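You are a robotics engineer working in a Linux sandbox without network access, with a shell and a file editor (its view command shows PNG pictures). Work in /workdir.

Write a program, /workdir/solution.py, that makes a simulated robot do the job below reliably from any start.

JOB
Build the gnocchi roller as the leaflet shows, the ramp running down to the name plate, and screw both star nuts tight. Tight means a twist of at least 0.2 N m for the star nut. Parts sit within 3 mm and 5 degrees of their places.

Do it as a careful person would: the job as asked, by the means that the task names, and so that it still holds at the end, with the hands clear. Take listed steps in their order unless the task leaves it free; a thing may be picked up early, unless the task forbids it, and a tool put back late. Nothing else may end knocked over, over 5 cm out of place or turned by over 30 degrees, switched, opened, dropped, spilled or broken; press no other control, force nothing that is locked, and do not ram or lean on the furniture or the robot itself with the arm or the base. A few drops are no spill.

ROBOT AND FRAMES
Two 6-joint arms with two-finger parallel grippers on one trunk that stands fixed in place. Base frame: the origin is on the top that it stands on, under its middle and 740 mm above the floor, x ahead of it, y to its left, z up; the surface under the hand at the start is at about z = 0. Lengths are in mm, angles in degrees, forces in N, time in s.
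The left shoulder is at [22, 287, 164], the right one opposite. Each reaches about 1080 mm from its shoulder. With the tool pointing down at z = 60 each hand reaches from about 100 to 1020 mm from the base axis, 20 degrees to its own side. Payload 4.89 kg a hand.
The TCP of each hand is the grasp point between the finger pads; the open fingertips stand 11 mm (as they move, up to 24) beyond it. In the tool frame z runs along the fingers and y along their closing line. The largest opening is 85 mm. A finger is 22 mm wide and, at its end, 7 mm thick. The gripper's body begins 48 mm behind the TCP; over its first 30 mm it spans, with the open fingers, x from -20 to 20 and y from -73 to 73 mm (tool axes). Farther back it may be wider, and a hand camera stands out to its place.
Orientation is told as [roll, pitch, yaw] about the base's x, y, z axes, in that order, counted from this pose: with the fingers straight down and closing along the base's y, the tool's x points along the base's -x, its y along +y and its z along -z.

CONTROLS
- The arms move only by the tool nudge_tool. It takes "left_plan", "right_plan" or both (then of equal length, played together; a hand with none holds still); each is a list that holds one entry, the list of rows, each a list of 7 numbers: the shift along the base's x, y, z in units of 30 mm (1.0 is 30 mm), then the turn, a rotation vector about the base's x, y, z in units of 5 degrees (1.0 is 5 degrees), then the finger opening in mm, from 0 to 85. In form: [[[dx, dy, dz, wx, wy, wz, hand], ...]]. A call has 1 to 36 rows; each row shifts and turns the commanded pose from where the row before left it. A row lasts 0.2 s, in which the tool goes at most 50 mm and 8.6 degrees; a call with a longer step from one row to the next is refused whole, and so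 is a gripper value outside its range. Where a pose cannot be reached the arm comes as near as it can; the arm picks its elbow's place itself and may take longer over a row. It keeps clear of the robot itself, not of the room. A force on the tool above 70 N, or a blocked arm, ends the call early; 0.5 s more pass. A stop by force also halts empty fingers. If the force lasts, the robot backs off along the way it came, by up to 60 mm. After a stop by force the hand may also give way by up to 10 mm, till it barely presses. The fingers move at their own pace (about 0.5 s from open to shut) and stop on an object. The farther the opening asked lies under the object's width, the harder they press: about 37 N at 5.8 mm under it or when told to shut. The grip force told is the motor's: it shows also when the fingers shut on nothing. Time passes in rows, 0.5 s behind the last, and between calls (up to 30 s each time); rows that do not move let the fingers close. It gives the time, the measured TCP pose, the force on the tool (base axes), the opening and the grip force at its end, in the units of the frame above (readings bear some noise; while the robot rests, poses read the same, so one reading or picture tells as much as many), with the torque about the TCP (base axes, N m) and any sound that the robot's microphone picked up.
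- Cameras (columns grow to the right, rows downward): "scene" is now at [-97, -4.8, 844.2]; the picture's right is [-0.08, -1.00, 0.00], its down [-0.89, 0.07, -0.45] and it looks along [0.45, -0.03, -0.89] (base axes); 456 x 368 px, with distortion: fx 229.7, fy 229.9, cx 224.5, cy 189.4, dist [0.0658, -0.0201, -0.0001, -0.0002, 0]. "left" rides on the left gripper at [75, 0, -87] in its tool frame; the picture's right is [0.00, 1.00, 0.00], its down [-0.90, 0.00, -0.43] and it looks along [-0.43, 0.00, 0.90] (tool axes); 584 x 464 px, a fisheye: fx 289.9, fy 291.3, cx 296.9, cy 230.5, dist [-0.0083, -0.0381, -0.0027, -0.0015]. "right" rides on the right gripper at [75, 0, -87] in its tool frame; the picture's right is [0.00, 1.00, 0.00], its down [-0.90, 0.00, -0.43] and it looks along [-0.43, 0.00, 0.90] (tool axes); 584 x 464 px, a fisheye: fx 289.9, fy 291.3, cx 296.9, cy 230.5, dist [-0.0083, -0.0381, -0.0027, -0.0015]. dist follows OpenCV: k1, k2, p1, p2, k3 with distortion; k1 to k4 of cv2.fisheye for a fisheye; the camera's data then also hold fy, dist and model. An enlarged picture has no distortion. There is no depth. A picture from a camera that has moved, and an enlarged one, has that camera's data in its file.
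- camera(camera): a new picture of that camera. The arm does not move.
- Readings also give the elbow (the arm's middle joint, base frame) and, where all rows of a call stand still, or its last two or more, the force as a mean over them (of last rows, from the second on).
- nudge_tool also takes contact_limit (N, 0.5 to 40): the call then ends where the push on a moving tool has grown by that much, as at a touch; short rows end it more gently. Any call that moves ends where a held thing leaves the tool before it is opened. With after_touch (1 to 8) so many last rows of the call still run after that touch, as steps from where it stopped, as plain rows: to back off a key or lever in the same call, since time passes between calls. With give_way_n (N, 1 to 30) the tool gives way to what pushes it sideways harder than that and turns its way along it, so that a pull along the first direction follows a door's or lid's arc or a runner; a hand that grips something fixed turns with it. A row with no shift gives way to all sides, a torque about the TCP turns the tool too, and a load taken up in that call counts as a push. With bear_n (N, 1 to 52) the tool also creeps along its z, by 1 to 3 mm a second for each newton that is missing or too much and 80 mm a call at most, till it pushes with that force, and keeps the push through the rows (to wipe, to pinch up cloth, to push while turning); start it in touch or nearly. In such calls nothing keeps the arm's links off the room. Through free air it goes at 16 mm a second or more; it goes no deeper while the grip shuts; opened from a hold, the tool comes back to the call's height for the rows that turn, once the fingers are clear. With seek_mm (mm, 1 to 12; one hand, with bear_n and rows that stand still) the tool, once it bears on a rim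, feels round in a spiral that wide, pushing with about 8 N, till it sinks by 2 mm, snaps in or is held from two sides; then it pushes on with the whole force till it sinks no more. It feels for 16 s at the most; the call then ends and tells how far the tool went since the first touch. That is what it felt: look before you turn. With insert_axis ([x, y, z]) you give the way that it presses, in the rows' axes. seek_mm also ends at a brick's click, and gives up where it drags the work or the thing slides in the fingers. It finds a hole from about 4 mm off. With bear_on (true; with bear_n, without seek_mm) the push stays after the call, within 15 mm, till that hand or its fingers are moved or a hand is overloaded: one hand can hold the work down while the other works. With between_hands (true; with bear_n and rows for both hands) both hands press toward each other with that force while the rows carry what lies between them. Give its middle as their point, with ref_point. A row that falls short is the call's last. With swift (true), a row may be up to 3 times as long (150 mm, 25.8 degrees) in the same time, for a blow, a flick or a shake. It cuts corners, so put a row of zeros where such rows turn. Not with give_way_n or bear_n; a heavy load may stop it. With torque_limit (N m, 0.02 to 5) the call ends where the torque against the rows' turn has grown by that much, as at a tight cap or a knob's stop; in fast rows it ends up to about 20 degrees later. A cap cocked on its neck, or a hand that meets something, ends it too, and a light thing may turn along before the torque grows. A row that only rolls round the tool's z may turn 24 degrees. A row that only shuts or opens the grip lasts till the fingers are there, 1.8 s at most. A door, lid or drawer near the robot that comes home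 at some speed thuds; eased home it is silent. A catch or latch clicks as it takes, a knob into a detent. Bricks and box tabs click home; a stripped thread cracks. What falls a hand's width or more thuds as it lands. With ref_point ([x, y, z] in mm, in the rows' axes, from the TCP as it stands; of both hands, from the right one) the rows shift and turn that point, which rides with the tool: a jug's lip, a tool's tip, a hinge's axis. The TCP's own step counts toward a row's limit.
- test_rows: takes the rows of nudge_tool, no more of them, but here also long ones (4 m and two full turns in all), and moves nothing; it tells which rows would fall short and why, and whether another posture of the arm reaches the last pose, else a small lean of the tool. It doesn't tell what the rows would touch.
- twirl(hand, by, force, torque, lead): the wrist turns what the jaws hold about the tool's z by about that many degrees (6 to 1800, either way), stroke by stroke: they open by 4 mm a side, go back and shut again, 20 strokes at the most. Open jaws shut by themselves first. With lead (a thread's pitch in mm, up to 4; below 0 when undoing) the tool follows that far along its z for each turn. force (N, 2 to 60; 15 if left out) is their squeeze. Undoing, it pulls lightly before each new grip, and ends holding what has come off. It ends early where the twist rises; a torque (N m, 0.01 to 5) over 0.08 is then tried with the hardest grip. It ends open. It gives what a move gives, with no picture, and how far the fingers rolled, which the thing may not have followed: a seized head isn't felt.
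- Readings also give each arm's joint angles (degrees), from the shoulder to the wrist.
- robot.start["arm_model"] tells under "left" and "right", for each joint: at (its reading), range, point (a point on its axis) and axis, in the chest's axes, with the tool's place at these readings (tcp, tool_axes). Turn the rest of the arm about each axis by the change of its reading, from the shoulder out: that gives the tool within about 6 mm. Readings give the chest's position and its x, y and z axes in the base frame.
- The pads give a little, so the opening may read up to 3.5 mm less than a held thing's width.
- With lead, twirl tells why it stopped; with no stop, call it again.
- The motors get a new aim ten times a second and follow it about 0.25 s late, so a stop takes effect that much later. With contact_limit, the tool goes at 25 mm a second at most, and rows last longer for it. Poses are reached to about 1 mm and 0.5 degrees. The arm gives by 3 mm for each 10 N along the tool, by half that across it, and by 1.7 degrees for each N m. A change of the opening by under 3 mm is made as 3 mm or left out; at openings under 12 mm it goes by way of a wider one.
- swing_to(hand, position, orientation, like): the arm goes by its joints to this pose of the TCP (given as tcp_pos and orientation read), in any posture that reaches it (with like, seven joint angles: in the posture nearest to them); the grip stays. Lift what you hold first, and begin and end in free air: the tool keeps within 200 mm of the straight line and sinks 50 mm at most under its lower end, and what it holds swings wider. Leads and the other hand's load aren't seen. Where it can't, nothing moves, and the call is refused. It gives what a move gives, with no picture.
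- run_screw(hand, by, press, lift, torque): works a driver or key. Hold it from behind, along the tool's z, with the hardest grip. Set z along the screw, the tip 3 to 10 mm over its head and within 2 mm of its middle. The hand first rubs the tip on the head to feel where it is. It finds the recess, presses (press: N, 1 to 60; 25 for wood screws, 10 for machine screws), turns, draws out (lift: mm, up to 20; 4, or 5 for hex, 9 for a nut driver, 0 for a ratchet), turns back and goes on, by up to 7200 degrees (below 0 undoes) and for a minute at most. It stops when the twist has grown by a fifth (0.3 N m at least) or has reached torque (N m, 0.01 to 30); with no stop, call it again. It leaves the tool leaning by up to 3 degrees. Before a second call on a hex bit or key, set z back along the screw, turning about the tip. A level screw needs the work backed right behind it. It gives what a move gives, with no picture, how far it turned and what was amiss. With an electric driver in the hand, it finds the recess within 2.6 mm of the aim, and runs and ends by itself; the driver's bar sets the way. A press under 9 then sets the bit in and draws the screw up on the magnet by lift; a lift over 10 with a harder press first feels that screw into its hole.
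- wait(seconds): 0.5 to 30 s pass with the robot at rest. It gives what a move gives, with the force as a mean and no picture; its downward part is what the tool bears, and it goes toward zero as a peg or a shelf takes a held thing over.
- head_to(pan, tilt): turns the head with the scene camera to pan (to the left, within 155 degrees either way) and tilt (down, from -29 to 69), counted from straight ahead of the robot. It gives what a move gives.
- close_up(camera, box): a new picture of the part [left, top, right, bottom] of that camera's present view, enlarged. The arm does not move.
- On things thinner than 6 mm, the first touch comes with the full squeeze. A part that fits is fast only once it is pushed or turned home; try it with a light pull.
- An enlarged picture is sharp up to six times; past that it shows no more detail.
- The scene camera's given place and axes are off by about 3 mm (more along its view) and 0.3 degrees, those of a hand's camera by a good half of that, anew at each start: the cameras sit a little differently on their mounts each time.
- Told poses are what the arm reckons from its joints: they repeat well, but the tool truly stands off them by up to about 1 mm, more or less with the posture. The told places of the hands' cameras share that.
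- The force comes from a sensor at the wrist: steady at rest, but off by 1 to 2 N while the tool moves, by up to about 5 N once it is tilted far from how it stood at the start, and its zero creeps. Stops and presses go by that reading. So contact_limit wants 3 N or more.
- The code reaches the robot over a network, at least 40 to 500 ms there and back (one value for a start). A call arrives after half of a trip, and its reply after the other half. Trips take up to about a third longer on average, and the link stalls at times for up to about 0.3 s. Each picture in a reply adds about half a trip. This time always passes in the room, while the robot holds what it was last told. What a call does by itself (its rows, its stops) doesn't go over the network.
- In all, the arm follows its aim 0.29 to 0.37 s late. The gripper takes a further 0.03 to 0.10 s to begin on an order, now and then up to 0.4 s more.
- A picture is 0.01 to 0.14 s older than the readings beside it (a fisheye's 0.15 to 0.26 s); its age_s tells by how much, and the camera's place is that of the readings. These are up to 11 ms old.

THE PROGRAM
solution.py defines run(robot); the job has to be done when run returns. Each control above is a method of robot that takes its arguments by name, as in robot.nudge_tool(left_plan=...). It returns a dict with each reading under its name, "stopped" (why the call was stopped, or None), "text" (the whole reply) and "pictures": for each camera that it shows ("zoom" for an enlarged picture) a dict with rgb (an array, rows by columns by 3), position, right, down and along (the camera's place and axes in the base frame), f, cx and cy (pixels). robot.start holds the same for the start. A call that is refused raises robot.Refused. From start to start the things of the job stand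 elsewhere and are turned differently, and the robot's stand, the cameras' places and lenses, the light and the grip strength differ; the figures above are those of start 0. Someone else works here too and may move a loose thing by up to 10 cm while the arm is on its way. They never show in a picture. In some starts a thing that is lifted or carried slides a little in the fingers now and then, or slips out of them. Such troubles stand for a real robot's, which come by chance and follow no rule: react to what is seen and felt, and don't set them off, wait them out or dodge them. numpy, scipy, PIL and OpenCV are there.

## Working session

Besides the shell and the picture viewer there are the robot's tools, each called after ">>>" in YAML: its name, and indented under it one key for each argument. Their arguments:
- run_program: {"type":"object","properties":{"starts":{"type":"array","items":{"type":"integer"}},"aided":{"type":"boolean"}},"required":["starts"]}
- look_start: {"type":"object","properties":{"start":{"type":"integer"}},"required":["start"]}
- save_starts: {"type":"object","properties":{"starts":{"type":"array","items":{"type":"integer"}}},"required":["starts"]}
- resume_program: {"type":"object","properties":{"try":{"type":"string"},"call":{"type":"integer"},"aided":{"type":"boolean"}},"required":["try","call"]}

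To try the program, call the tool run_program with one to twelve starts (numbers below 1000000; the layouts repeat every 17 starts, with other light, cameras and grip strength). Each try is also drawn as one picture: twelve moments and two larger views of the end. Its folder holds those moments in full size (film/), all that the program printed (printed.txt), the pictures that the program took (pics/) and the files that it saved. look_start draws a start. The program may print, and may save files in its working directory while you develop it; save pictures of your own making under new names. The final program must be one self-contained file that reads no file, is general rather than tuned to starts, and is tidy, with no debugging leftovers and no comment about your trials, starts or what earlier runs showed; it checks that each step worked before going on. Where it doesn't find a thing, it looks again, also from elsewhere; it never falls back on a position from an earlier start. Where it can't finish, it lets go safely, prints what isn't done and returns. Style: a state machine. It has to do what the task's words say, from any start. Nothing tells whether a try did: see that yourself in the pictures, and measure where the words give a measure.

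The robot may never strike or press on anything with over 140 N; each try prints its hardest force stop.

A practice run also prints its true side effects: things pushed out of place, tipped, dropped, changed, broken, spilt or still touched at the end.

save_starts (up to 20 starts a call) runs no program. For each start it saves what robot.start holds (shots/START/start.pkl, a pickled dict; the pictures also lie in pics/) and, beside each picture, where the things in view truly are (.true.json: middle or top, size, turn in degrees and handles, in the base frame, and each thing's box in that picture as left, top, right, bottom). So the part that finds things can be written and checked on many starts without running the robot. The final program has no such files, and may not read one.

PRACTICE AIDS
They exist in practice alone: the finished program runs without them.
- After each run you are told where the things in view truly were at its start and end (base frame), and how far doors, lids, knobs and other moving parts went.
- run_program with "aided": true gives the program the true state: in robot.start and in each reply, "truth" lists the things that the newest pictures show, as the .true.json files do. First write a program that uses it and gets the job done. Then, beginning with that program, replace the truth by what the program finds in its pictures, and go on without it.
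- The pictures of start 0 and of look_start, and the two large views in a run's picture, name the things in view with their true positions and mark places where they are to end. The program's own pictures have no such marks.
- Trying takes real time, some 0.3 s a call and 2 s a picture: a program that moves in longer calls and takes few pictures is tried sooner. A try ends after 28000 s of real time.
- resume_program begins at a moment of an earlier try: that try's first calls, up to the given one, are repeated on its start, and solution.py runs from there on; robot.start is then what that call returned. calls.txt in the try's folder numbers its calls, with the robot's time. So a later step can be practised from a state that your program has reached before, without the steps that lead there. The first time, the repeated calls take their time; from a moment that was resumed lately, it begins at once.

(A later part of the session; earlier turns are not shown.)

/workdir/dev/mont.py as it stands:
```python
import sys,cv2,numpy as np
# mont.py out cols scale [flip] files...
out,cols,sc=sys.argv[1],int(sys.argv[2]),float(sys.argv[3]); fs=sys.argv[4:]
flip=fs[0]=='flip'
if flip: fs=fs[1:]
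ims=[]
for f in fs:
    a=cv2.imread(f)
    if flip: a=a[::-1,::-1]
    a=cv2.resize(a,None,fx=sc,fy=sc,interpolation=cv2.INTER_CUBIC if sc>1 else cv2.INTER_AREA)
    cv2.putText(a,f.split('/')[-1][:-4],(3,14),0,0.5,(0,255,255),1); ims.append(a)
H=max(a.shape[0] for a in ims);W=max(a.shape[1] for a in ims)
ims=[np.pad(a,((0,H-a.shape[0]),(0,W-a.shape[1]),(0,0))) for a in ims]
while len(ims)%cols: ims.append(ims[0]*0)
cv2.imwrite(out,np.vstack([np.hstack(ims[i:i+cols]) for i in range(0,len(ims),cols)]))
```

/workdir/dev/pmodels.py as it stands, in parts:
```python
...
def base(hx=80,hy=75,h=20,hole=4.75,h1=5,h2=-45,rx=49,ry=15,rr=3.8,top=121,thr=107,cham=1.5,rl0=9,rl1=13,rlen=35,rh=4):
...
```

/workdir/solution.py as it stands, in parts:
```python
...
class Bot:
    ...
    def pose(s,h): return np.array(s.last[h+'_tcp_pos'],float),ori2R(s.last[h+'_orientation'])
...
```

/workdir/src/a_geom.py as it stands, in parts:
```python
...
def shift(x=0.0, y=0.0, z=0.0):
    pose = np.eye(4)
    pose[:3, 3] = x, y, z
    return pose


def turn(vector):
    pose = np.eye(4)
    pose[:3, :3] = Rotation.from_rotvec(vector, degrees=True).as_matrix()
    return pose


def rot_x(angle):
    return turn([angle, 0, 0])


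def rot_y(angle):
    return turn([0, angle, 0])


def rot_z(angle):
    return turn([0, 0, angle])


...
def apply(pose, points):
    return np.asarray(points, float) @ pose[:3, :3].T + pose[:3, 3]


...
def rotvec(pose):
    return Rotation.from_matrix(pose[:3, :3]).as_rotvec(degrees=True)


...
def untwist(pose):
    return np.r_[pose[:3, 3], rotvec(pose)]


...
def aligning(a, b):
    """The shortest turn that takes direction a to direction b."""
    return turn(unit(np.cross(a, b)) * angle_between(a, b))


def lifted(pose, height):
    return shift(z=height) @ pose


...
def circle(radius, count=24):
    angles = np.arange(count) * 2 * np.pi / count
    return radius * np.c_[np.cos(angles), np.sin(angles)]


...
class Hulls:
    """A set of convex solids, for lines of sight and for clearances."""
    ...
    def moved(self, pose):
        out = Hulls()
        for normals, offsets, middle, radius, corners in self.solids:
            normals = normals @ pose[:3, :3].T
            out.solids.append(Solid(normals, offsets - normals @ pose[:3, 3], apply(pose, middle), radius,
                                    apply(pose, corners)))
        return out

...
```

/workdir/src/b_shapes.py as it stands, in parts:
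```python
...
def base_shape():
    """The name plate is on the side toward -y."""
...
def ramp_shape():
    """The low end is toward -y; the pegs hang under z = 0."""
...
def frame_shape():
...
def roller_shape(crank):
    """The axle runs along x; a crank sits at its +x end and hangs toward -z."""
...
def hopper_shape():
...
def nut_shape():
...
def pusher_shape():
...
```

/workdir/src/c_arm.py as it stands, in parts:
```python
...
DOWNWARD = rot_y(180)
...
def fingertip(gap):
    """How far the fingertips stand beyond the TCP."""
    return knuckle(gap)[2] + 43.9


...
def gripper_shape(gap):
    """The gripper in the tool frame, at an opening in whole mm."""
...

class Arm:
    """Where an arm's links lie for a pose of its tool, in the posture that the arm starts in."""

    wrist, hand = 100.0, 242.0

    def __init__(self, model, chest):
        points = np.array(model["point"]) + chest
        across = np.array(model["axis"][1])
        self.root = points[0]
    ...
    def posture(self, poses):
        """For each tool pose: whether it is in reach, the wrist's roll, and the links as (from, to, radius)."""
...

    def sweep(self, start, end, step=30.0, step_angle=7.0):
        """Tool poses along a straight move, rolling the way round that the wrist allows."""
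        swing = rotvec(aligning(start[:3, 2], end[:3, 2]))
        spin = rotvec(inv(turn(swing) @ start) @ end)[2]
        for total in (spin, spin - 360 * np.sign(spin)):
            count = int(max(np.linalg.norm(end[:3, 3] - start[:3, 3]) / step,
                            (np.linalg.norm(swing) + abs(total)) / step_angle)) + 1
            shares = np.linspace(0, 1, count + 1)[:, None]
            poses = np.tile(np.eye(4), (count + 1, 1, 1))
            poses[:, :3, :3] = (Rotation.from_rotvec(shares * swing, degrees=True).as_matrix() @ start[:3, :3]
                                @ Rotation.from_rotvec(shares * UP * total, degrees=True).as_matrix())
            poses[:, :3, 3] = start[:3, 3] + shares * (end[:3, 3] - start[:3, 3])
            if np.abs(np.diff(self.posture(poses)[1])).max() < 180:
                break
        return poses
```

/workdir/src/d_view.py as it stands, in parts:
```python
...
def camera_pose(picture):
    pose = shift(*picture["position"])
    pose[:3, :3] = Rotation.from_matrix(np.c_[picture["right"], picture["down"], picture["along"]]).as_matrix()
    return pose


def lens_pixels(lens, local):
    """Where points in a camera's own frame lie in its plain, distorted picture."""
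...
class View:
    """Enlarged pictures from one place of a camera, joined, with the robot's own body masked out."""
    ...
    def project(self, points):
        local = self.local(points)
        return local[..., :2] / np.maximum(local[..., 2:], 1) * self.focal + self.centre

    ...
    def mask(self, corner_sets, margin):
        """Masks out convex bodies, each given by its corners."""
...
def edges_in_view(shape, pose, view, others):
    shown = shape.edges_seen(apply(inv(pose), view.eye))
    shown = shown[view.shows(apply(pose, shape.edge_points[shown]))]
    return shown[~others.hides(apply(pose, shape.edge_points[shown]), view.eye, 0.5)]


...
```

View /workdir/view/a.png

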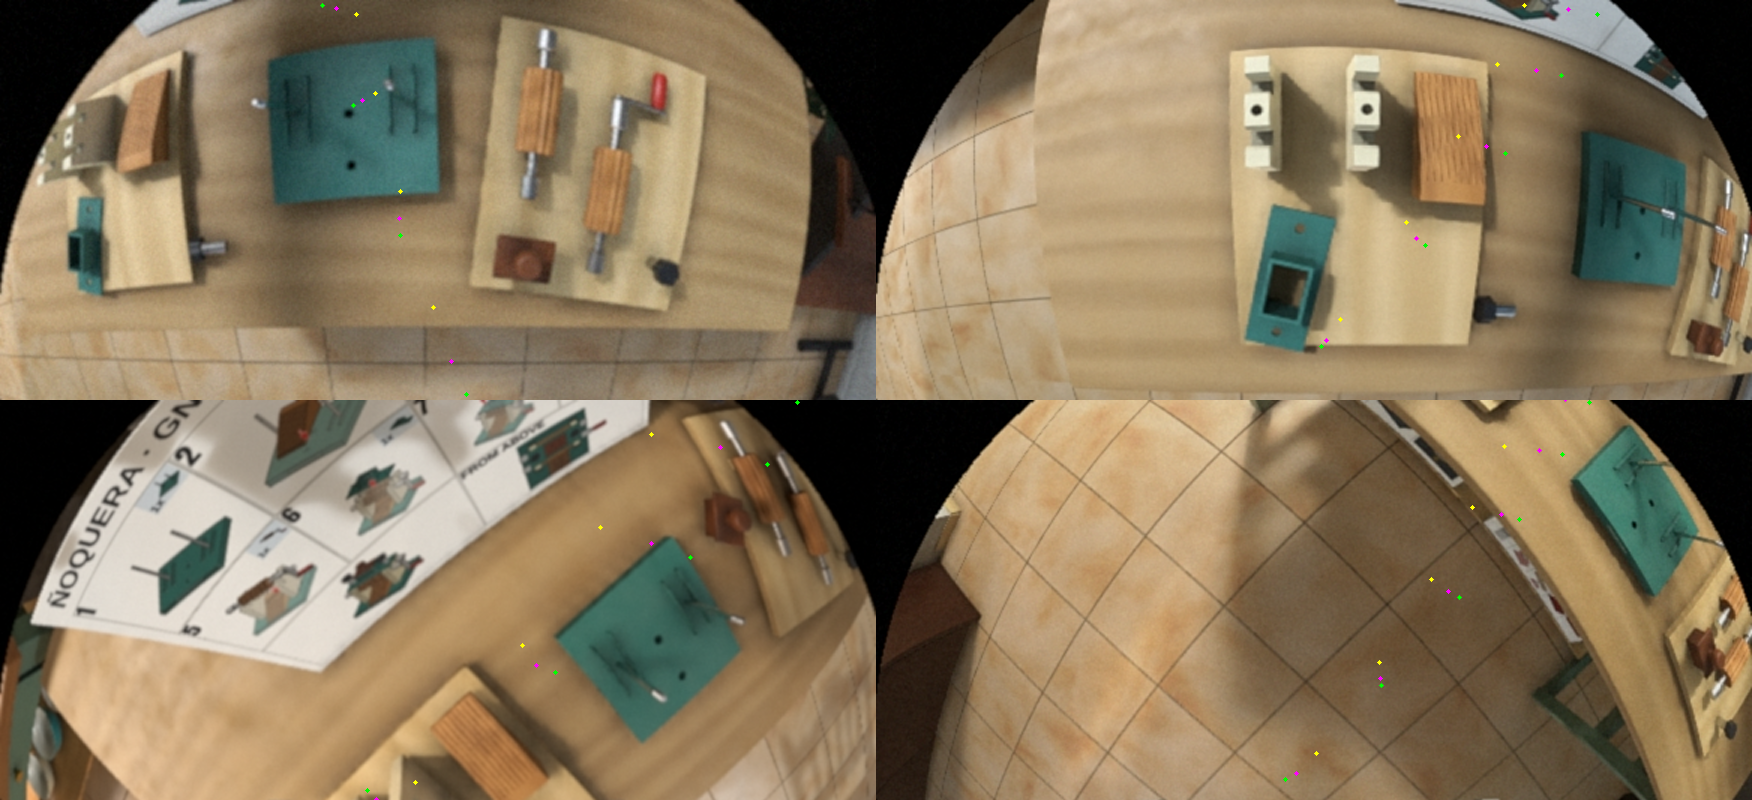

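```bash
cd /workdir && cat > src/e_hand.py <<'E'


# ---------------------------------------------------------------- moving and looking

class Hand:
    """One arm with its gripper and its camera."""

    def __init__(self, body, name):
        self.body, self.name = body, name
        start = body.robot.start
        self.arm = Arm(start["arm_model"][name], np.array(start["chest position"]))
        self.read(start)
        self.aim, self.opening = self.pose, WIDEST
        self.lens = start["pictures"][name]
        self.mount = inv(self.pose) @ camera_pose(self.lens)
        self.correction = np.eye(4)

    def read(self, reply):
        self.pose = shift(*reply[self.name + "_tcp_pos"])
        self.pose[:3, :3] = Rotation.from_euler("xyz", reply[self.name + "_orientation"], degrees=True).as_matrix()
        self.pose = self.pose @ DOWNWARD
        self.force = np.array(reply[self.name + "_wrist_force"])
        self.torque = np.array(reply[self.name + "_torque"])
        self.gap = reply[self.name + "_finger_gap"]

    def follow(self, poses, opening=None, still=0, **options):
        """Takes the tool through these poses, one to a row. Returns why it stopped, or None."""
        self.opening = self.opening if opening is None else float(np.clip(opening, 0, WIDEST))
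        poses = [self.aim] + list(poses)
        poses += [poses[-1]] * still
        rows = [[*(b[:3, 3] - a[:3, 3]) / 30, *rotvec(b @ inv(a)) / 5, self.opening] for a, b in zip(poses, poses[1:])]
        for piece in np.array_split(np.array(rows), (len(rows) + 35) // 36):
            reply = self.body.call("nudge_tool", **{self.name + "_plan": [piece.tolist()]}, **options)
            if reply["stopped"]:
                self.aim = self.pose
                return reply["stopped"]
        self.aim = self.pose if "bear_n" in options or "give_way_n" in options else poses[-1]
        return None

    def move(self, *targets, step=35.0, step_angle=7.0, **options):
        """Straight moves from target to target."""
        stops = [self.aim, *targets]
        poses = [p for a, b in zip(stops, stops[1:]) for p in self.arm.sweep(a, b, step, step_angle)[1:]]
        return self.follow(poses, **options)

    def grip(self, opening):
        self.follow([], opening, still=1)
        self.follow([], still=2)

    def settle(self, target, within=0.25):
        """Closes in on a pose till the measured pose agrees with it."""
        for _ in range(4):
            error = target @ inv(self.pose)
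            if np.linalg.norm(target[:3, 3] - self.pose[:3, 3]) < within and np.linalg.norm(rotvec(error)) < within:
                break
            self.move(error @ self.aim, step=10, still=1)

    def look(self, points, margin=10.0):
        """An enlarged view of the region of these points."""
        local = apply(inv(self.pose @ self.mount), points)
        pixels = lens_pixels(self.lens, local)
        middle = (pixels.min(0) + pixels.max(0)) / 2
        half = np.ptp(pixels, axis=0).max() / 2 + margin * self.lens["f"] / np.linalg.norm(local, axis=1).mean()
        half = np.clip(half, 50, 170)
        centre = np.array([self.lens["cx"], self.lens["cy"]])
        middle = middle.clip(centre - 215 + half, centre + 215 - half)
        box = np.r_[middle - half, middle + half].round().astype(int).tolist()
        view = View([self.body.robot.close_up(camera=self.name, box=box)["pictures"]["zoom"]], self.correction)
        view.mask([apply(self.pose, solid.corners) for solid in self.shape.in_view.solids], 1.5)
        return view

    @property
    def shape(self):
        return gripper_shape(int(np.clip(round(self.gap), 0, WIDEST)))


class Body:
    """The robot: its two hands and its head."""

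    def __init__(self, robot):
        self.robot = robot
        self.hands = [Hand(self, name) for name in HANDS]

    def call(self, control, **arguments):
        reply = getattr(self.robot, control)(**arguments)
        for hand in self.hands:
            hand.read(reply)
        return reply
E
cat > dev/mk.sh <<'E'
#!/bin/bash
# mk.sh [extra files...] : solution.py = src/* + extras
cd /workdir && cat src/*.py "$@" > solution.py && python3 -m py_compile solution.py && wc -l solution.py
E
chmod +x dev/mk.sh
cat > dev/dbg.py <<'E'


import pickle
np.set_printoptions(precision=2,suppress=True,linewidth=200)
def draw(view,items,others=Hulls()):
    im=view.rgb[:,:,::-1].copy(); im[view.open==0]=im[view.open==0]//4*3+np.array([40,0,0],np.uint8)
    for shape,pose,*txt in items:
        idx=edges_in_view(shape,pose,view,others)
        for q in view.project(apply(pose,shape.edge_points[idx])): cv2.circle(im,tuple((q*16).astype(int)),6,(255,0,255),-1,cv2.LINE_AA,4)
        if txt: cv2.putText(im,txt[0],tuple(view.project(pose[None,:3,3])[0].clip(10,view.size-30).astype(int)),0,0.5,(0,255,255),1)
    return im
E
cat > dev/mech.py <<'E'

SH={'gnocchi roller base':base_shape(),'ridged ramp':ramp_shape(),'side frame':frame_shape(),'plain roller':roller_shape(0),'crank roller':roller_shape(1),'hopper':hopper_shape(),'dough pusher':pusher_shape(),'star nut':nut_shape()}
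def tpose(t):
    s=SH[t['name']]; R=rot_z(t['yaw'])
    if t['name']=='crank roller': R=R@rot_x(-78)
    return shift(*t['centre'])@R@shift(*-s.middle)
class M:
    def __init__(s,robot):
        s.b=Body(robot); s.L,s.R=s.b.hands; s.r=robot; s.n=0; s.placed=Hulls(); s.log=[]
    def T(s,name):
        return [tpose(t) for t in s.truth if t['name']==name]
    def say(s,tag,h,stop=None):
        print(tag,h.name,'pos',h.pose[:3,3],'aim-',untwist(inv(h.pose)@h.aim),'F',h.force,'T',h.torque,'gap',h.gap,stop or '')
    def pic(s,tag,v,items,oth=Hulls()):
        s.n+=1; cv2.imwrite('m%02d_%s.png'%(s.n,tag),draw(v,items,oth))
    def best(s,h,poses):
        P=np.array(poses); fine,roll,_=h.arm.posture(P); return int(np.argmin(np.abs(roll)+1000*~fine))
    def pick(s,h,name,pose,grasps,opening,width,squeeze=8):
        shape=SH[name]; i=s.best(h,[pose@g for g in grasps]); g=grasps[i]
        G=pose@g; hov=G@shift(z=-70)
        h.move(shift(z=330-h.aim[2,3])@h.aim,shift(z=330-hov[2,3])@hov,hov,opening=opening,still=2)
        v=h.look(apply(pose,shape.corners))
        f=fit(shape,pose,[v],Hulls(),[3,3,.5,.3,.3,2]); print(name,'seen',untwist(inv(pose)@f.pose),round(f.edges,2)); s.pic('pre_'+name[:5],v,[(shape,f.pose)])
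        G=f.pose@g; h.move(G@shift(z=-30)); st=h.move(G,step=5,contact_limit=8); s.say('at grasp',h,st)
        h.grip(width-squeeze); s.say('gripped',h)
        held=inv(h.pose)@f.pose
        st=h.move(lifted(h.aim,40),step=5,contact_limit=25); s.say('lifted',h,st)
        h.move(lifted(h.aim,120),still=3); s.say('up',h)
        return held
    def place(s,h,name,held,goals,entry,release,last=True):
        shape=SH[name]; i=s.best(h,[s.base@g@inv(held) for g in goals]); goal=goals[i]
        hov=lifted(s.base@goal,entry+12)@inv(held)
        h.move(shift(z=330-h.aim[2,3])@h.aim,shift(z=330-hov[2,3])@hov,hov,still=3); s.say('hover',h)
        B=SH['gnocchi roller base']
        v=h.look(np.r_[apply(s.base,B.corners),apply(h.pose@held,shape.corners)])
        f=fit(shape,h.pose@held,[v],Hulls(),[2,.5,2,1,2,1],h.pose); print(' held',untwist(inv(h.pose)@f.pose@inv(held)),round(f.edges,2),round(f.length))
        oth=shape.hulls.moved(f.pose)+s.placed.moved(s.base)
        fb=fit(B,s.base,[v],oth,[3,3,.5,.2,.2,1.5]); print(' base',untwist(inv(s.base0)@fb.pose),round(fb.edges,2),round(fb.length))
        s.pic('ins_'+name[:5],v,[(shape,f.pose)]); s.pic('insb',v,[(B,fb.pose)],oth)
        held=inv(h.pose)@f.pose; s.base=fb.pose
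        h.settle(lifted(s.base@goal,entry+3)@inv(held)); s.say('settled',h)
        st=h.move(lifted(h.aim,-entry-6),step=3,contact_limit=8); s.say('down',h,st)
        print(' above goal',untwist(inv(s.base@goal)@h.pose@held))
        s.placed=s.placed+shape.hulls.moved(goal)
        if last: s.leave(h,name,goal,release)
        return goal
    def leave(s,h,name,goal,release):
        shape=SH[name]; h.grip(release); s.say('released',h)
        h.move(h.aim@shift(z=-60),step=15,still=2)
        v=h.look(apply(s.base,SH['gnocchi roller base'].corners)); f=fit(shape,s.base@goal,[v],Hulls(),[3,3,3,3,3,3]); s.pic('done',v,[(shape,f.pose)])
        print(' done',untwist(inv(s.base@goal)@f.pose),round(f.edges,2))
    def park(s,h):
        h.move(shift(z=400-h.aim[2,3])@h.aim,shift(330,260 if h.name=='left' else -260,580)@DOWNWARD)
def down(x,y,z,yaw): return [shift(x,y,z)@rot_z(yaw+a)@DOWNWARD for a in(0,180)]
def run(robot):
    m=M(robot); L,R=m.L,m.R
    for h in(L,R): m.park(h)
    m.b.call('head_to',pan=0,tilt=62); m.truth=robot.camera(camera='scene')['truth']
    m.base=m.base0=m.T('gnocchi roller base')[0]
    held=m.pick(R,'ridged ramp',m.T('ridged ramp')[0],down(0,5,10+fingertip(54),90),63,54)
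    m.place(R,'ridged ramp',held,[shift(0,-20,20)],12,62)
    for p,x in zip(m.T('side frame'),(-49,49)):
        held=m.pick(R,'side frame',p,down(0,0,55+fingertip(16),90),36,16)
        m.place(R,'side frame',held,[shift(x,15,20)@rot_z(a) for a in(0,180)],101,30)
    m.park(R)
    held=m.pick(L,'plain roller',m.T('plain roller')[0],down(0,0,-8+fingertip(35),0),50,35.6)
    m.place(L,'plain roller',held,[shift(0,33.5,85)@rot_z(a) for a in(0,180)],38,45)
    g=[rot_x(78-15)@t for t in down(0,0,-8+fingertip(35),0)]
    held=m.pick(L,'crank roller',m.T('crank roller')[0],g,50,35.6)
    m.place(L,'crank roller',held,[shift(0,-3.5,85)@rot_x(-13)],38,42)
    m.park(L)
    held=m.pick(R,'hopper',m.T('hopper')[0],down(0,0,10+fingertip(37),0),55,36.8)
    m.place(R,'hopper',held,[shift(0,15,105)@rot_z(a) for a in(0,180)],16,50)
    pickle.dump((m.base,m.truth),open('state.pkl','wb'))
    m.park(R)
    R.move(shift(330,-330,580)@DOWNWARD)
    R.move(shift(250,-250,520)@rot_z(-30)@rot_y(50)@DOWNWARD,still=2); cv2.imwrite('mast.png',robot.camera(camera='right')['pictures']['right']['rgb'][:,:,::-1])
E
dev/mk.sh dev/dbg.py dev/mech.py
```

```text
858 solution.py
```

>>> run_program:
  starts: [9]
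  aided: true

```text
start 9: the program ran to its end; ended at 287 s after 128 calls; force stops 0; side effects: noqui leaflet is still touched; picture: runs/008_start9/film.png
truly, at the start (base frame, mm): gnocchi roller base middle [325.0, 0.0, 61.0], turned 135.0 degrees; ridged ramp middle [438.0, -170.0, 28.0], turned -45.0 degrees; side frame middle [534.0, -279.0, 59.0], turned 135.0 degrees; side frame middle [484.0, -230.0, 59.0], turned 135.0 degrees; plain roller middle [130.0, 116.0, 34.0], turned -148.0 degrees; crank roller middle [110.0, 213.0, 30.0], turned -148.0 degrees; hopper middle [624.0, -107.0, 33.0], turned -154.0 degrees; dough pusher middle [184.0, 69.0, 30.0], turned 3.0 degrees; star nut middle [535.0, -61.0, 37.0], turned 135.0 degrees; star nut middle [158.0, 306.0, 37.0], turned 122.0 degrees; gnocchi roller leaflet middle [155.0, -237.0, 133.0], turned 130.0 degrees; side frame board middle [530.0, -177.0, 19.0], turned 135.0 degrees
truly, at the end (base frame, mm): gnocchi roller base middle [382.0, -11.0, 61.0], turned -130.0 degrees; ridged ramp middle [345.0, 74.0, 34.0], turned 13.0 degrees; side frame middle [347.0, -45.0, 69.0], turned 134.0 degrees; side frame middle [278.0, 29.0, 43.0], turned 131.0 degrees; plain roller middle [300.0, -22.0, 90.0], turned 133.0 degrees; crank roller middle [320.0, 32.0, 66.0], turned 133.0 degrees; hopper middle [314.0, -9.0, 126.0], turned 134.0 degrees; dough pusher middle [184.0, 69.0, 30.0], turned 3.0 degrees; star nut middle [535.0, -62.0, 37.0], turned 135.0 degrees; star nut middle [158.0, 306.0, 37.0], turned 122.0 degrees; gnocchi roller leaflet middle [173.0, -220.0, 133.0], turned 128.0 degrees
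8  0.08  0.08  0.04] F [ 2.   0.8 -2.1] T [-0.13  0.26  0.09] gap 35.2 
up left pos [139.8 209.2 208.2] aim- [-0.41 -0.37 -0.5   0.08  0.08  0.04] F [ 0.7  0.7 -1.5] T [-0.11  0.08  0.06] gap 35.2 
hover left pos [335.9  13.3 145.4] aim- [-1.05 -0.66 -0.12  0.32 -0.11 -0.01] F [-0.6 -0.1 -2.5] T [-0.01 -0.13  0.  ] gap 35.2 
 held [-0.27  1.19 -0.16  0.23  0.2  -0.31] 0.8 429
 base [ 1.72 -0.52  0.86 -0.01 -0.   -1.66] 0.31 174
settled left pos [334.6  12.2 138.1] aim- [-1.33 -0.76  0.75  0.02  0.37  0.11] F [ 0.4  0.6 -2.1] T [-0.03 -0.06 -0.02] gap 35.2 
down left pos [334.8  12.3 100.1] aim- [0. 0. 0. 0. 0. 0.] F [-0.2  1.7 -3.1] T [-0.16 -0.09  0.08] gap 35.2 stopped in row 15 (left hand): the force on the tool changed by as much as was asked; the commanded pose now lies on the row's line, as far along as the tool got
 above goal [ 0.08 -0.9   3.19 -0.07  0.12 -0.27]
released left pos [335.   12.3 100.1] aim- [ 0.14 -0.1   0.11  0.    0.    0.  ] F [ 1.1  1.4 -2.2] T [-0.12 -0.06  0.02] gap 42.8 
 done [2.79 0.01 0.65 0.84 1.41 0.87] 0.43
hopper seen [ 1.41 -0.52 -0.52 -0.23 -0.12 -0.17] 0.92
at grasp right pos [ 622.6 -107.4   46.7] aim- [-0.09  0.14 -1.83  0.07 -0.08  0.57] F [ 0.1 -0.1  0.1] T [0.01 0.02 0.02] gap 54.8 
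gripped right pos [ 622.5 -107.4   46.8] aim- [-0.18  0.09 -1.73 -0.03 -0.08  0.57] F [0.1 0.3 0.2] T [-0.08  0.02  0.05] gap 37.2 
lifted right pos [ 621.9 -107.5   86.2] aim- [-0.76 -0.08 -2.34 -0.03 -0.08  0.57] F [ 0.3 -0.6 -1.3] T [0.07 0.05 0.01] gap 37.2 
up right pos [ 621.9 -107.4  205.9] aim- [-0.71 -0.17 -2.64 -0.03 -0.18  0.57] F [ 0.3 -0.8 -2. ] T [0.11 0.06 0.02] gap 37.2 
hover right pos [313.3  -8.6 163.6] aim- [ 0.13 -0.23 -2.07  0.02  0.18  0.49] F [ 0.2 -0.6 -0.9] T [0.07 0.05 0.02] gap 37.2 
 held [ 0.07  0.54  0.46  0.27  0.04 -0.15] 0.81 477
 base [ 1.01 -1.26  0.87 -0.02  0.02 -1.74] 0.28 102
settled right pos [313.2  -9.1 157.5] aim- [ 0.34  0.01 -2.55 -0.18  0.06  0.36] F [ 0.5 -0.9 -2.3] T [0.12 0.08 0.02] gap 36.9 
down right pos [313.7  -9.2 140.9] aim- [0. 0. 0. 0. 0. 0.] F [ 0.3 -0.6 -2. ] T [0.07 0.05 0.03] gap 36.9 stopped in row 8 (right hand): the force on the tool changed by as much as was asked; the commanded pose now lies on the row's line, as far along as the tool got
 above goal [-0.37  0.05  2.76 -0.05  0.42  0.12]
released right pos [313.1  -8.8 141.6] aim- [-0.7   0.16  0.7  -0.4  -0.3  -0.  ] F [-0.5 -0.7 -0.1] T [ 0.09 -0.06  0.02] gap 50.4 
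 done [-0.38 -0.7   2.69  0.14  2.73  0.44] 0.92
```

```bash
cd /workdir && cut -c1-210 runs/008_start9/printed.txt | head -60; ls runs/008_start9
```

```text
ridged ramp seen [-0.71 -0.44 -1.21 -0.03 -0.    0.09] 0.85
at grasp right pos [ 440.8 -166.4   45.1] aim- [-0.05  0.16 -0.04  0.1   0.23 -0.29] F [ 0.2 -0.6 -0.4] T [0.07 0.02 0.01] gap 63.2 
gripped right pos [ 440.6 -166.4   45.2] aim- [-0.19  0.02  0.06  0.    0.23 -0.29] F [-0.2 -1.2 -0.3] T [ 0.15 -0.01  0.  ] gap 54.0 
lifted right pos [ 440.2 -166.4   84. ] aim- [-0.48 -0.26 -1.14  0.1   0.13 -0.29] F [ 0.4 -0.9 -2.1] T [0.13 0.08 0.01] gap 54.0 
up right pos [ 440.1 -166.6  204.8] aim- [-0.69 -0.19 -0.34  0.1   0.13 -0.29] F [ 0.4 -0.8 -1.6] T [0.11 0.07 0.02] gap 54.0 
hover right pos [338.4   7.9  74.1] aim- [ 0.23 -3.9  -0.79 -0.3  -0.03  1.79] F [ 0.9 -0.8 -0.7] T [0.13 0.14 0.01] gap 54.0 
 held [-0.49  0.47  1.74  0.16  2.1   0.31] 0.73 201
 base [ 0.41 -1.24  0.95 -0.03 -0.01  0.03] 0.79 543
settled right pos [339.5  11.2  68.8] aim- [-2.01 -5.38 -0.37 -0.17 -0.01  3.4 ] F [ 0.6 -0.8  0.2] T [ 0.12  0.08 -0.01] gap 46.8 
down right pos [339.   11.3  51. ] aim- [-1.75 -4.94 -0.16 -0.48 -0.    3.2 ] F [ 0.8 -2.4  1.1] T [ 0.09  0.08 -0.04] gap 46.8 
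 above goal [-2.45 -0.94 -2.58  0.   -0.46  1.53]
released right pos [339.   11.6  50.1] aim- [-2.   -4.74 -1.04 -0.58  0.    3.2 ] F [ 1.1 -0.8 -0.4] T [0.11 0.15 0.01] gap 62.0 
 done [-0.06 -0.16 -0.06 -1.27 -2.77  1.72] 0.22
side frame seen [ 0.8   1.38 -0.63 -0.07  0.02 -0.05] 0.92
at grasp right pos [ 536.2 -281.2   94.7] aim- [ 1.25  4.01 -0.69 -0.38 -0.06  3.25] F [ 0.5 -0.8 -1.1] T [0.12 0.07 0.03] gap 36.0 
gripped right pos [ 535.9 -280.8   94.4] aim- [ 1.35  3.52 -0.97 -0.08 -0.17  3.25] F [-2.2  0.4 -0.6] T [0.22 0.11 0.05] gap 15.9 
lifted right pos [ 535.7 -281.2  133.7] aim- [ 0.92  3.63 -1.69 -0.38 -0.06  3.25] F [ 0.5 -0.8 -2.4] T [ 0.11  0.08 -0.01] gap 15.9 
up right pos [ 535.9 -281.3  254.5] aim- [ 0.98  3.85 -0.89 -0.38 -0.06  3.25] F [ 0.2 -0.7 -1.6] T [0.09 0.01 0.01] gap 15.9 
hover right pos [357.1 -47.5 211.6] aim- [ 0.87  4.36 -1.38 -0.23 -0.05  3.22] F [ 0.7 -1.2 -2.1] T [0.16 0.1  0.02] gap 15.9 
 held [-0.65 -0.68 -0.62 -0.18  0.2   0.56] 0.47 115
 base [ 2.59 -1.19  0.94 -0.04 -0.01 -0.82] 0.08 90
settled right pos [350.  -44.4 203.3] aim- [ 1.26  4.61 -1.62 -0.55 -0.29  2.86] F [-0.1 -0.7 -2.5] T [ 0.11 -0.01  0.02] gap 15.9 
down right pos [349.4 -44.  139.3] aim- [0. 0. 0. 0. 0. 0.] F [ 0.  -1.  -1.7] T [0.14 0.02 0.03] gap 15.9 stopped in row 24 (right hand): the force on the tool changed by as much as was asked; the commanded po
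 above goal [ 0.31  0.42 39.96  0.24  0.27 -0.09]
released right pos [348.7 -43.6 139.1] aim- [-0.17 -0.79 -0.2   0.5   0.4   0.5 ] F [-1.9  0.3 -1.3] T [0.19 0.13 0.  ] gap 30.0 
 done [-1.82  0.44  4.64  0.05  0.07  3.67] 0.87
side frame seen [ 0.14  0.48 -0.52 -0.06 -0.05  0.16] 0.93
at grasp right pos [ 484.5 -230.    95.8] aim- [0.91 0.42 0.33 0.35 0.24 0.14] F [ 0.4 -0.2  0. ] T [0.03 0.06 0.02] gap 35.6 
gripped right pos [ 484.5 -230.1   95.8] aim- [0.84 0.49 0.32 0.25 0.34 0.14] F [ 1.9 -1.   0.2] T [ 0.   -0.03  0.04] gap 15.9 
lifted right pos [ 484.2 -230.2  134.6] aim- [ 0.55  0.35 -0.87  0.35  0.24  0.14] F [ 0.6 -0.6 -2.8] T [ 0.09  0.11 -0.01] gap 15.9 
up right pos [ 484.4 -230.2  255.1] aim- [ 0.69  0.49 -0.37  0.35  0.24  0.14] F [ 0.6 -0.3 -2.7] T [0.04 0.1  0.  ] gap 15.9 
hover right pos [280.1  27.4 213.5] aim- [-0.04  0.16 -0.77  0.14  0.22  0.48] F [ 0.3 -1.3 -2.4] T [0.19 0.04 0.02] gap 15.9 
 held [-0.29  0.52  0.03  0.28 -0.01 -0.19] 0.92 200
 base [ 0.69 -0.64  0.87 -0.   -0.01 -0.72] 0.09 68
settled right pos [281.2  24.8 204.9] aim- [ 0.3   0.31 -1.09  0.3   0.37  0.24] F [ 0.5 -1.5 -3. ] T [0.21 0.08 0.02] gap 15.9 
down right pos [281.   25.1  97.1] aim- [ 0.35 -0.04 -1.9   0.3   0.37  0.24] F [ 0.4 -0.2 -2.7] T [0.04 0.06 0.02] gap 15.9 
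 above goal [-0.03 -0.09 -4.13 -0.16  0.04 -0.43]
released right pos [281.   25.1  97.1] aim- [ 0.35 -0.04 -1.9   0.3   0.37  0.24] F [ 0.5 -0.3 -0.6] T [0.04 0.06 0.02] gap 29.6 
 done [-0.77 -0.74  1.19 -0.51  0.86 -1.56] 0.34
plain roller seen [ 1.25 -1.73  0.04 -0.02  0.01  0.41] 0.77
at grasp left pos [128.  116.7  49. ] aim- [-0.07  0.07 -0.32 -0.12 -0.11  0.19] F [0.3 0.3 0.2] T [-0.04  0.05  0.02] gap 50.4 
gripped left pos [127.9 116.7  49.3] aim- [-0.16  0.02 -0.02 -0.02 -0.11  0.09] F [0.9 0.4 0.6] T [-0.11  0.1   0.  ] gap 35.2 
lifted left pos [127.8 116.9  87.9] aim- [-0.13 -0.21 -1.42 -0.12 -0.11  0.19] F [-0.1  1.2 -1. ] T [-0.18  0.    0.01] gap 35.2 
up left pos [128.2 116.9 208.4] aim- [ 0.2   0.01 -0.92 -0.12 -0.11  0.19] F [-0.1  0.8 -1.9] T [-0.12 -0.01  0.01] gap 35.2 
hover left pos [300.9 -22.7 150.8] aim- [ 0.26  0.21 -0.82 -0.19 -0.07  0.13] F [ 0.4  0.2 -1.6] T [-0.01  0.06  0.03] gap 35.2 
 held [-0.18  0.74 -0.1   0.22 -0.21  0.09] 0.8 216
 base [ 0.64 -0.9   0.87 -0.   -0.02 -0.51] 0.22 109
settled left pos [300.1 -23.  142.5] aim- [ 0.14  0.16 -0.62 -0.18 -0.12 -0.05] F [ 0.6  1.  -1.4] T [-0.13  0.1   0.02] gap 35.2 
down left pos [300.5 -22.9 107.6] aim- [0. 0. 0. 0. 0. 0.] F [0.3 0.8 1. ] T [-0.01  0.07  0.03] gap 35.2 stopped in row 15 (left hand): the force on the tool changed by as much as was asked; the commanded pose
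 above goal [-0.02  0.19  6.07  0.1  -0.36 -0.07]
released left pos [300.5 -22.8 107.5] aim- [-0.07 -0.07 -0.1   0.    0.    0.  ] F [0.4 1.  0.2] T [-0.13  0.03  0.02] gap 45.2 
 done [ 0.17 -1.62  3.14  0.15  1.19 -0.93] 0.43
crank roller seen [ 1.86 -0.52 -1.7  -0.02 -0.47  0.11] 0.71
at grasp left pos [139.7 209.7  48.9] aim- [-0.22 -1.01  0.05  0.18 -0.02  0.01] F [1.1 0.7 0.8] T [-0.12  0.15  0.09] gap 50.4 
gripped left pos [140.  209.3  49.1] aim- [-0.18 -0.58  0.37  0.08 -0.02  0.01] F [1.1 0.1 1.1] T [-0.13  0.    0.04] gap 35.2 
lifted left pos [139.8 209.6  88.1] aim- [-0.19 -0.67 -0.68  0.08  0.08  0.04] F [ 2.   0.8 -2.1] T [-0.13  0.26  0.09] gap 35.2 
up left pos [139.8 209.2 208.2] aim- [-0.41 -0.37 -0.5   0.08  0.08  0.04] F [ 0.7  0.7 -1.5] T [-0.11  0.08  0.06] gap 35.2 
hover left pos [335.9  13.3 145.4] aim- [-1.05 -0.66 -0.12  0.32 -0.11 -0.01] F [-0.6 -0.1 -2.5] T [-0.01 -0.13  0.  ] gap 35.2 
 held [-0.27  1.19 -0.16  0.23  0.2  -0.31] 0.8 429
 base [ 1.72 -0.52  0.86 -0.01 -0.   -1.66] 0.31 174
calls.txt
film
film.png
m01_pre_ridge.png
m02_ins_ridge.png
m03_insb.png
m04_done.png
m05_pre_side .png
m06_ins_side .png
m07_insb.png
m08_done.png
m09_pre_side .png
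m10_ins_side .png
m11_insb.png
m12_done.png
m13_pre_plain.png
m14_ins_plain.png
m15_insb.png
m16_done.png
m17_pre_crank.png
m18_ins_crank.png
m19_insb.png
m20_done.png
m21_pre_hoppe.png
m22_ins_hoppe.png
m23_insb.png
m24_done.png
mast.png
pics
printed.txt
solution.py
state.pkl
```

View /workdir/runs/008_start9/film.png

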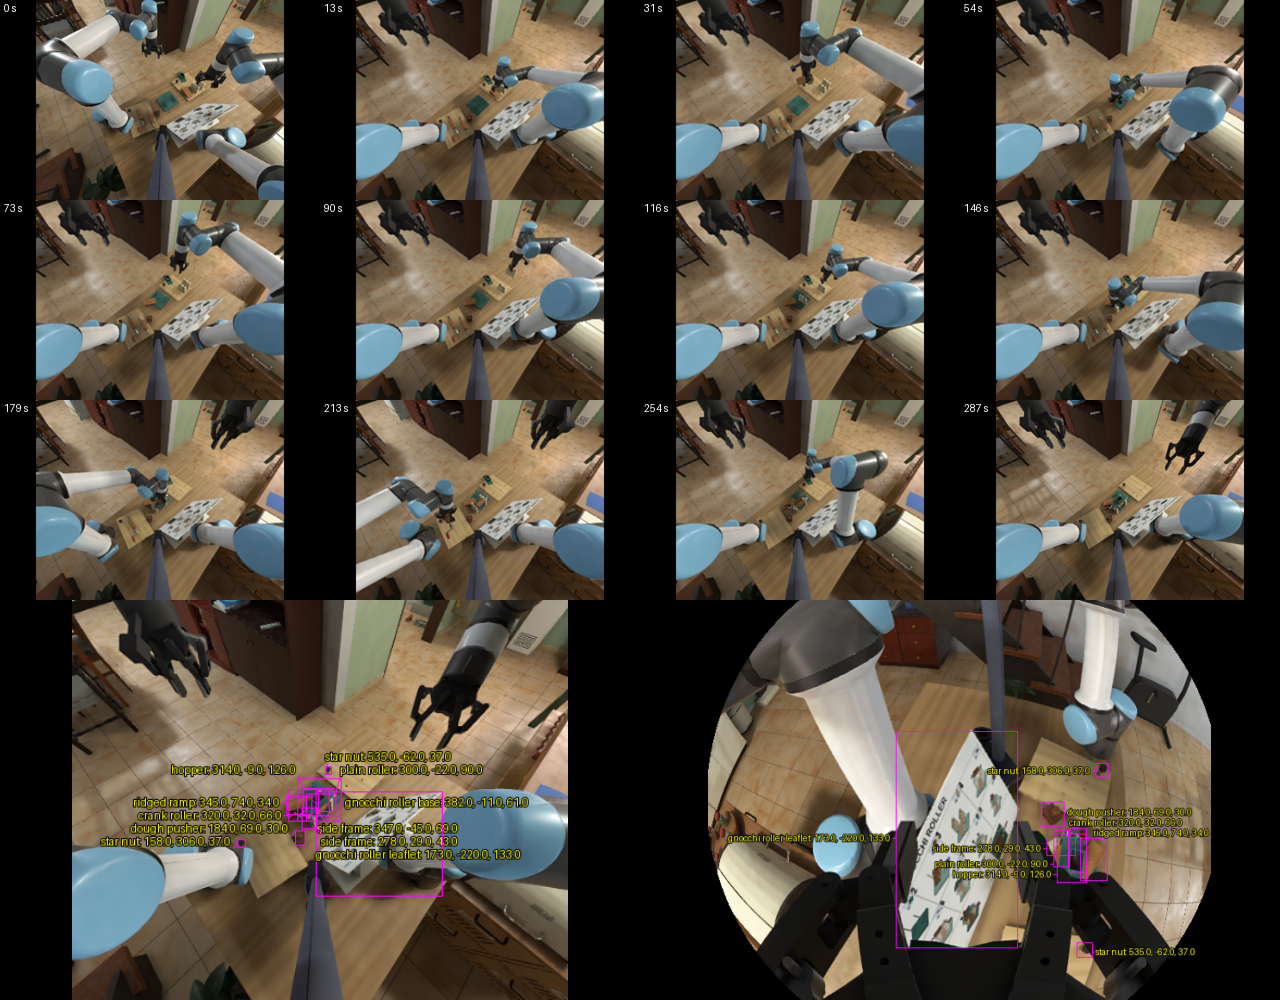

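```bash
cd /workdir && rm -f view/a.png && python3 dev/mont.py view/a.png 3 1 runs/008_start9/m0[1-4]*.png runs/008_start9/m07*.png runs/008_start9/mast.png; sed -n 1,30p runs/008_start9/calls.txt | cut -c1-220
```

```text
1 3.2 s nudge_tool
2 5.9 s nudge_tool
3 7.3 s head_to
4 7.5 s camera
5 13.3 s nudge_tool
6 13.6 s close_up
7 15.1 s nudge_tool
8 17.2 s nudge_tool
9 19.1 s nudge_tool
10 20.4 s nudge_tool
11 23.1 s nudge_tool
12 25.4 s nudge_tool
13 30.5 s nudge_tool
14 35.4 s nudge_tool
15 35.6 s close_up
16 36.9 s nudge_tool
17 43.2 s nudge_tool
18 48.2 s nudge_tool
19 53.9 s nudge_tool
20 59.6 s nudge_tool
21 60.9 s nudge_tool
22 63.2 s nudge_tool
23 64.5 s nudge_tool
24 65.8 s nudge_tool
25 67.9 s nudge_tool
26 68.2 s close_up
27 73.4 s nudge_tool
28 78.3 s nudge_tool
29 78.5 s close_up
30 80.1 s nudge_tool
```

View /workdir/view/a.png

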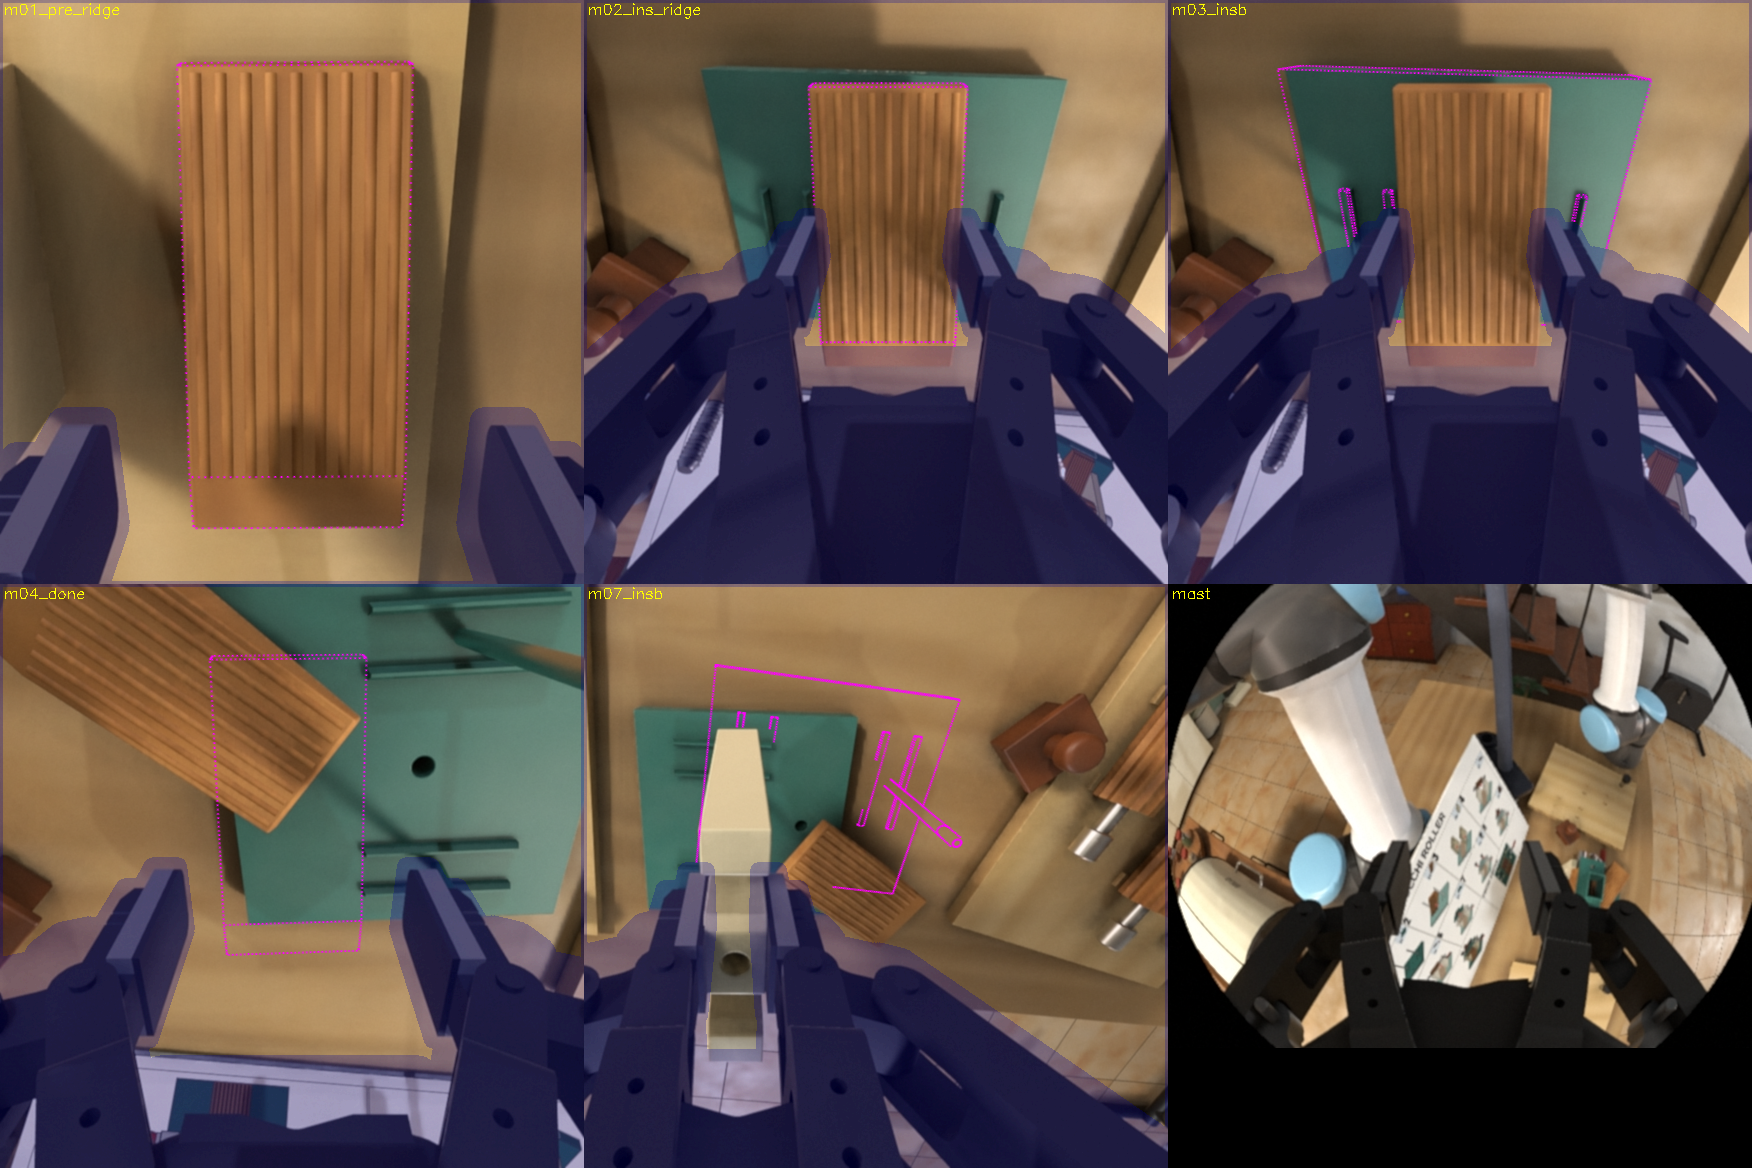

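```bash
cd /workdir && python3 - <<'E'
s=open('src/c_arm.py').read()
a=s.index('    def sweep(')
s=s[:a]+'''    def sweep(self, start, end, step=30.0, step_angle=7.0):
        """Tool poses along a straight move, rolling the way round that the wrist allows."""
        poses = straight(start, end, step, step_angle)
        if np.abs(np.diff(self.posture(poses)[1])).max() > 180:
            return straight(start, end, step, step_angle, long_way=True)
        return poses
'''
s=s.replace('''class Arm:''','''def straight(start, end, step=30.0, step_angle=7.0, long_way=False):
    """Tool poses along a straight move, both ends included."""
    swing = rotvec(aligning(start[:3, 2], end[:3, 2]))
    spin = rotvec(inv(turn(swing) @ start) @ end)[2]
    spin -= 360 * np.sign(spin) * long_way
    count = int(max(np.linalg.norm(end[:3, 3] - start[:3, 3]) / step,
                    np.hypot(np.linalg.norm(swing), spin) / step_angle)) + 1
    shares = np.linspace(0, 1, count + 1)[:, None]
    poses = np.tile(np.eye(4), (count + 1, 1, 1))
    poses[:, :3, :3] = (Rotation.from_rotvec(shares * swing, degrees=True).as_matrix() @ start[:3, :3]
                        @ Rotation.from_rotvec(shares * UP * spin, degrees=True).as_matrix())
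    poses[:, :3, 3] = start[:3, 3] + shares * (end[:3, 3] - start[:3, 3])
    return poses


class Arm:''')
open('src/c_arm.py','w').write(s)
s=open('src/e_hand.py').read()
s=s.replace("self.arm.sweep(a, b, step, step_angle)[1:]","straight(a, b, step, step_angle)[1:]")
open('src/e_hand.py','w').write(s)
s=open('dev/mech.py').read()
s=s.replace("def pick(s,h,name,pose,grasps,opening,width,squeeze=8):\n        shape=SH[name]; i=s.best(h,[pose@g for g in grasps]); g=grasps[i]",
"""def far(s,h,hov,**k):
        a=shift(z=330-h.aim[2,3])@h.aim; b=shift(z=330-hov[2,3])@hov
        h.follow([*straight(h.aim,a)[1:],*h.arm.sweep(a,b)[1:],*straight(b,hov)[1:]],**k)
    def pick(s,h,name,pose,grasps,opening,width,squeeze=8,goal=None):
        shape=SH[name]; i=s.best(h,[(pose if goal is None else s.base@goal)@g for g in grasps]); g=grasps[i]""")
s=s.replace("h.move(shift(z=330-h.aim[2,3])@h.aim,shift(z=330-hov[2,3])@hov,hov,","s.far(h,hov,")
s=s.replace("        h.move(shift(z=400-h.aim[2,3])@h.aim,shift(330,260 if h.name=='left' else -260,580)@DOWNWARD)","        h.move(shift(z=400-h.aim[2,3])@h.aim); h.follow(h.arm.sweep(h.aim,shift(330,260 if h.name=='left' else -260,580)@DOWNWARD)[1:])")
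s=s.replace("63,54)","63,54,goal=shift(0,-20,20))").replace("g,50,35.6)","g,50,35.6,goal=shift(0,-3.5,85)@rot_x(-13))")
a=s.index("    pickle.dump((m.base")
s=s[:a]+'''    pickle.dump((m.base,m.truth),open('state.pkl','wb'))
    for h,p,x in zip((R,L),m.T('star nut'),(-49,49)):
        held=m.pick(h,'star nut',p,down(0,0,31+fingertip(24),0)+down(0,0,31+fingertip(24),60)+down(0,0,31+fingertip(24),120),44,24)
        m.place(h,'star nut',held,[shift(x,15,110)@rot_z(a) for a in range(0,360,30)],11,50,last=False)
        for k in range(5):
            r=m.b.call('twirl',hand=h.name,by=1080,force=15,torque=0.3,lead=1); h.aim=h.pose; m.say('twirl',h); print(r['stopped'],'|',r['text'][:500])
            if r['stopped']: break
        h.opening=h.gap
        m.leave(h,'star nut',shift(x,15,110),44); m.park(h)
    held=m.pick(L,'dough pusher',m.T('dough pusher')[0],down(0,0,45+fingertip(22),0),44,22)
    m.place(L,'dough pusher',held,[shift(0,15,110)@rot_z(a) for a in(0,180)],29,40)
    m.park(L)
    L.move(shift(400,150,450)@rot_z(60)@rot_y(50)@DOWNWARD,still=2); r=robot.camera(camera='left'); pickle.dump(r,open('mast.pkl','wb'))
    m.park(L)
'''
open('dev/mech.py','w').write(s)
E
dev/mk.sh dev/dbg.py dev/mech.py
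```

```text
877 solution.py
```

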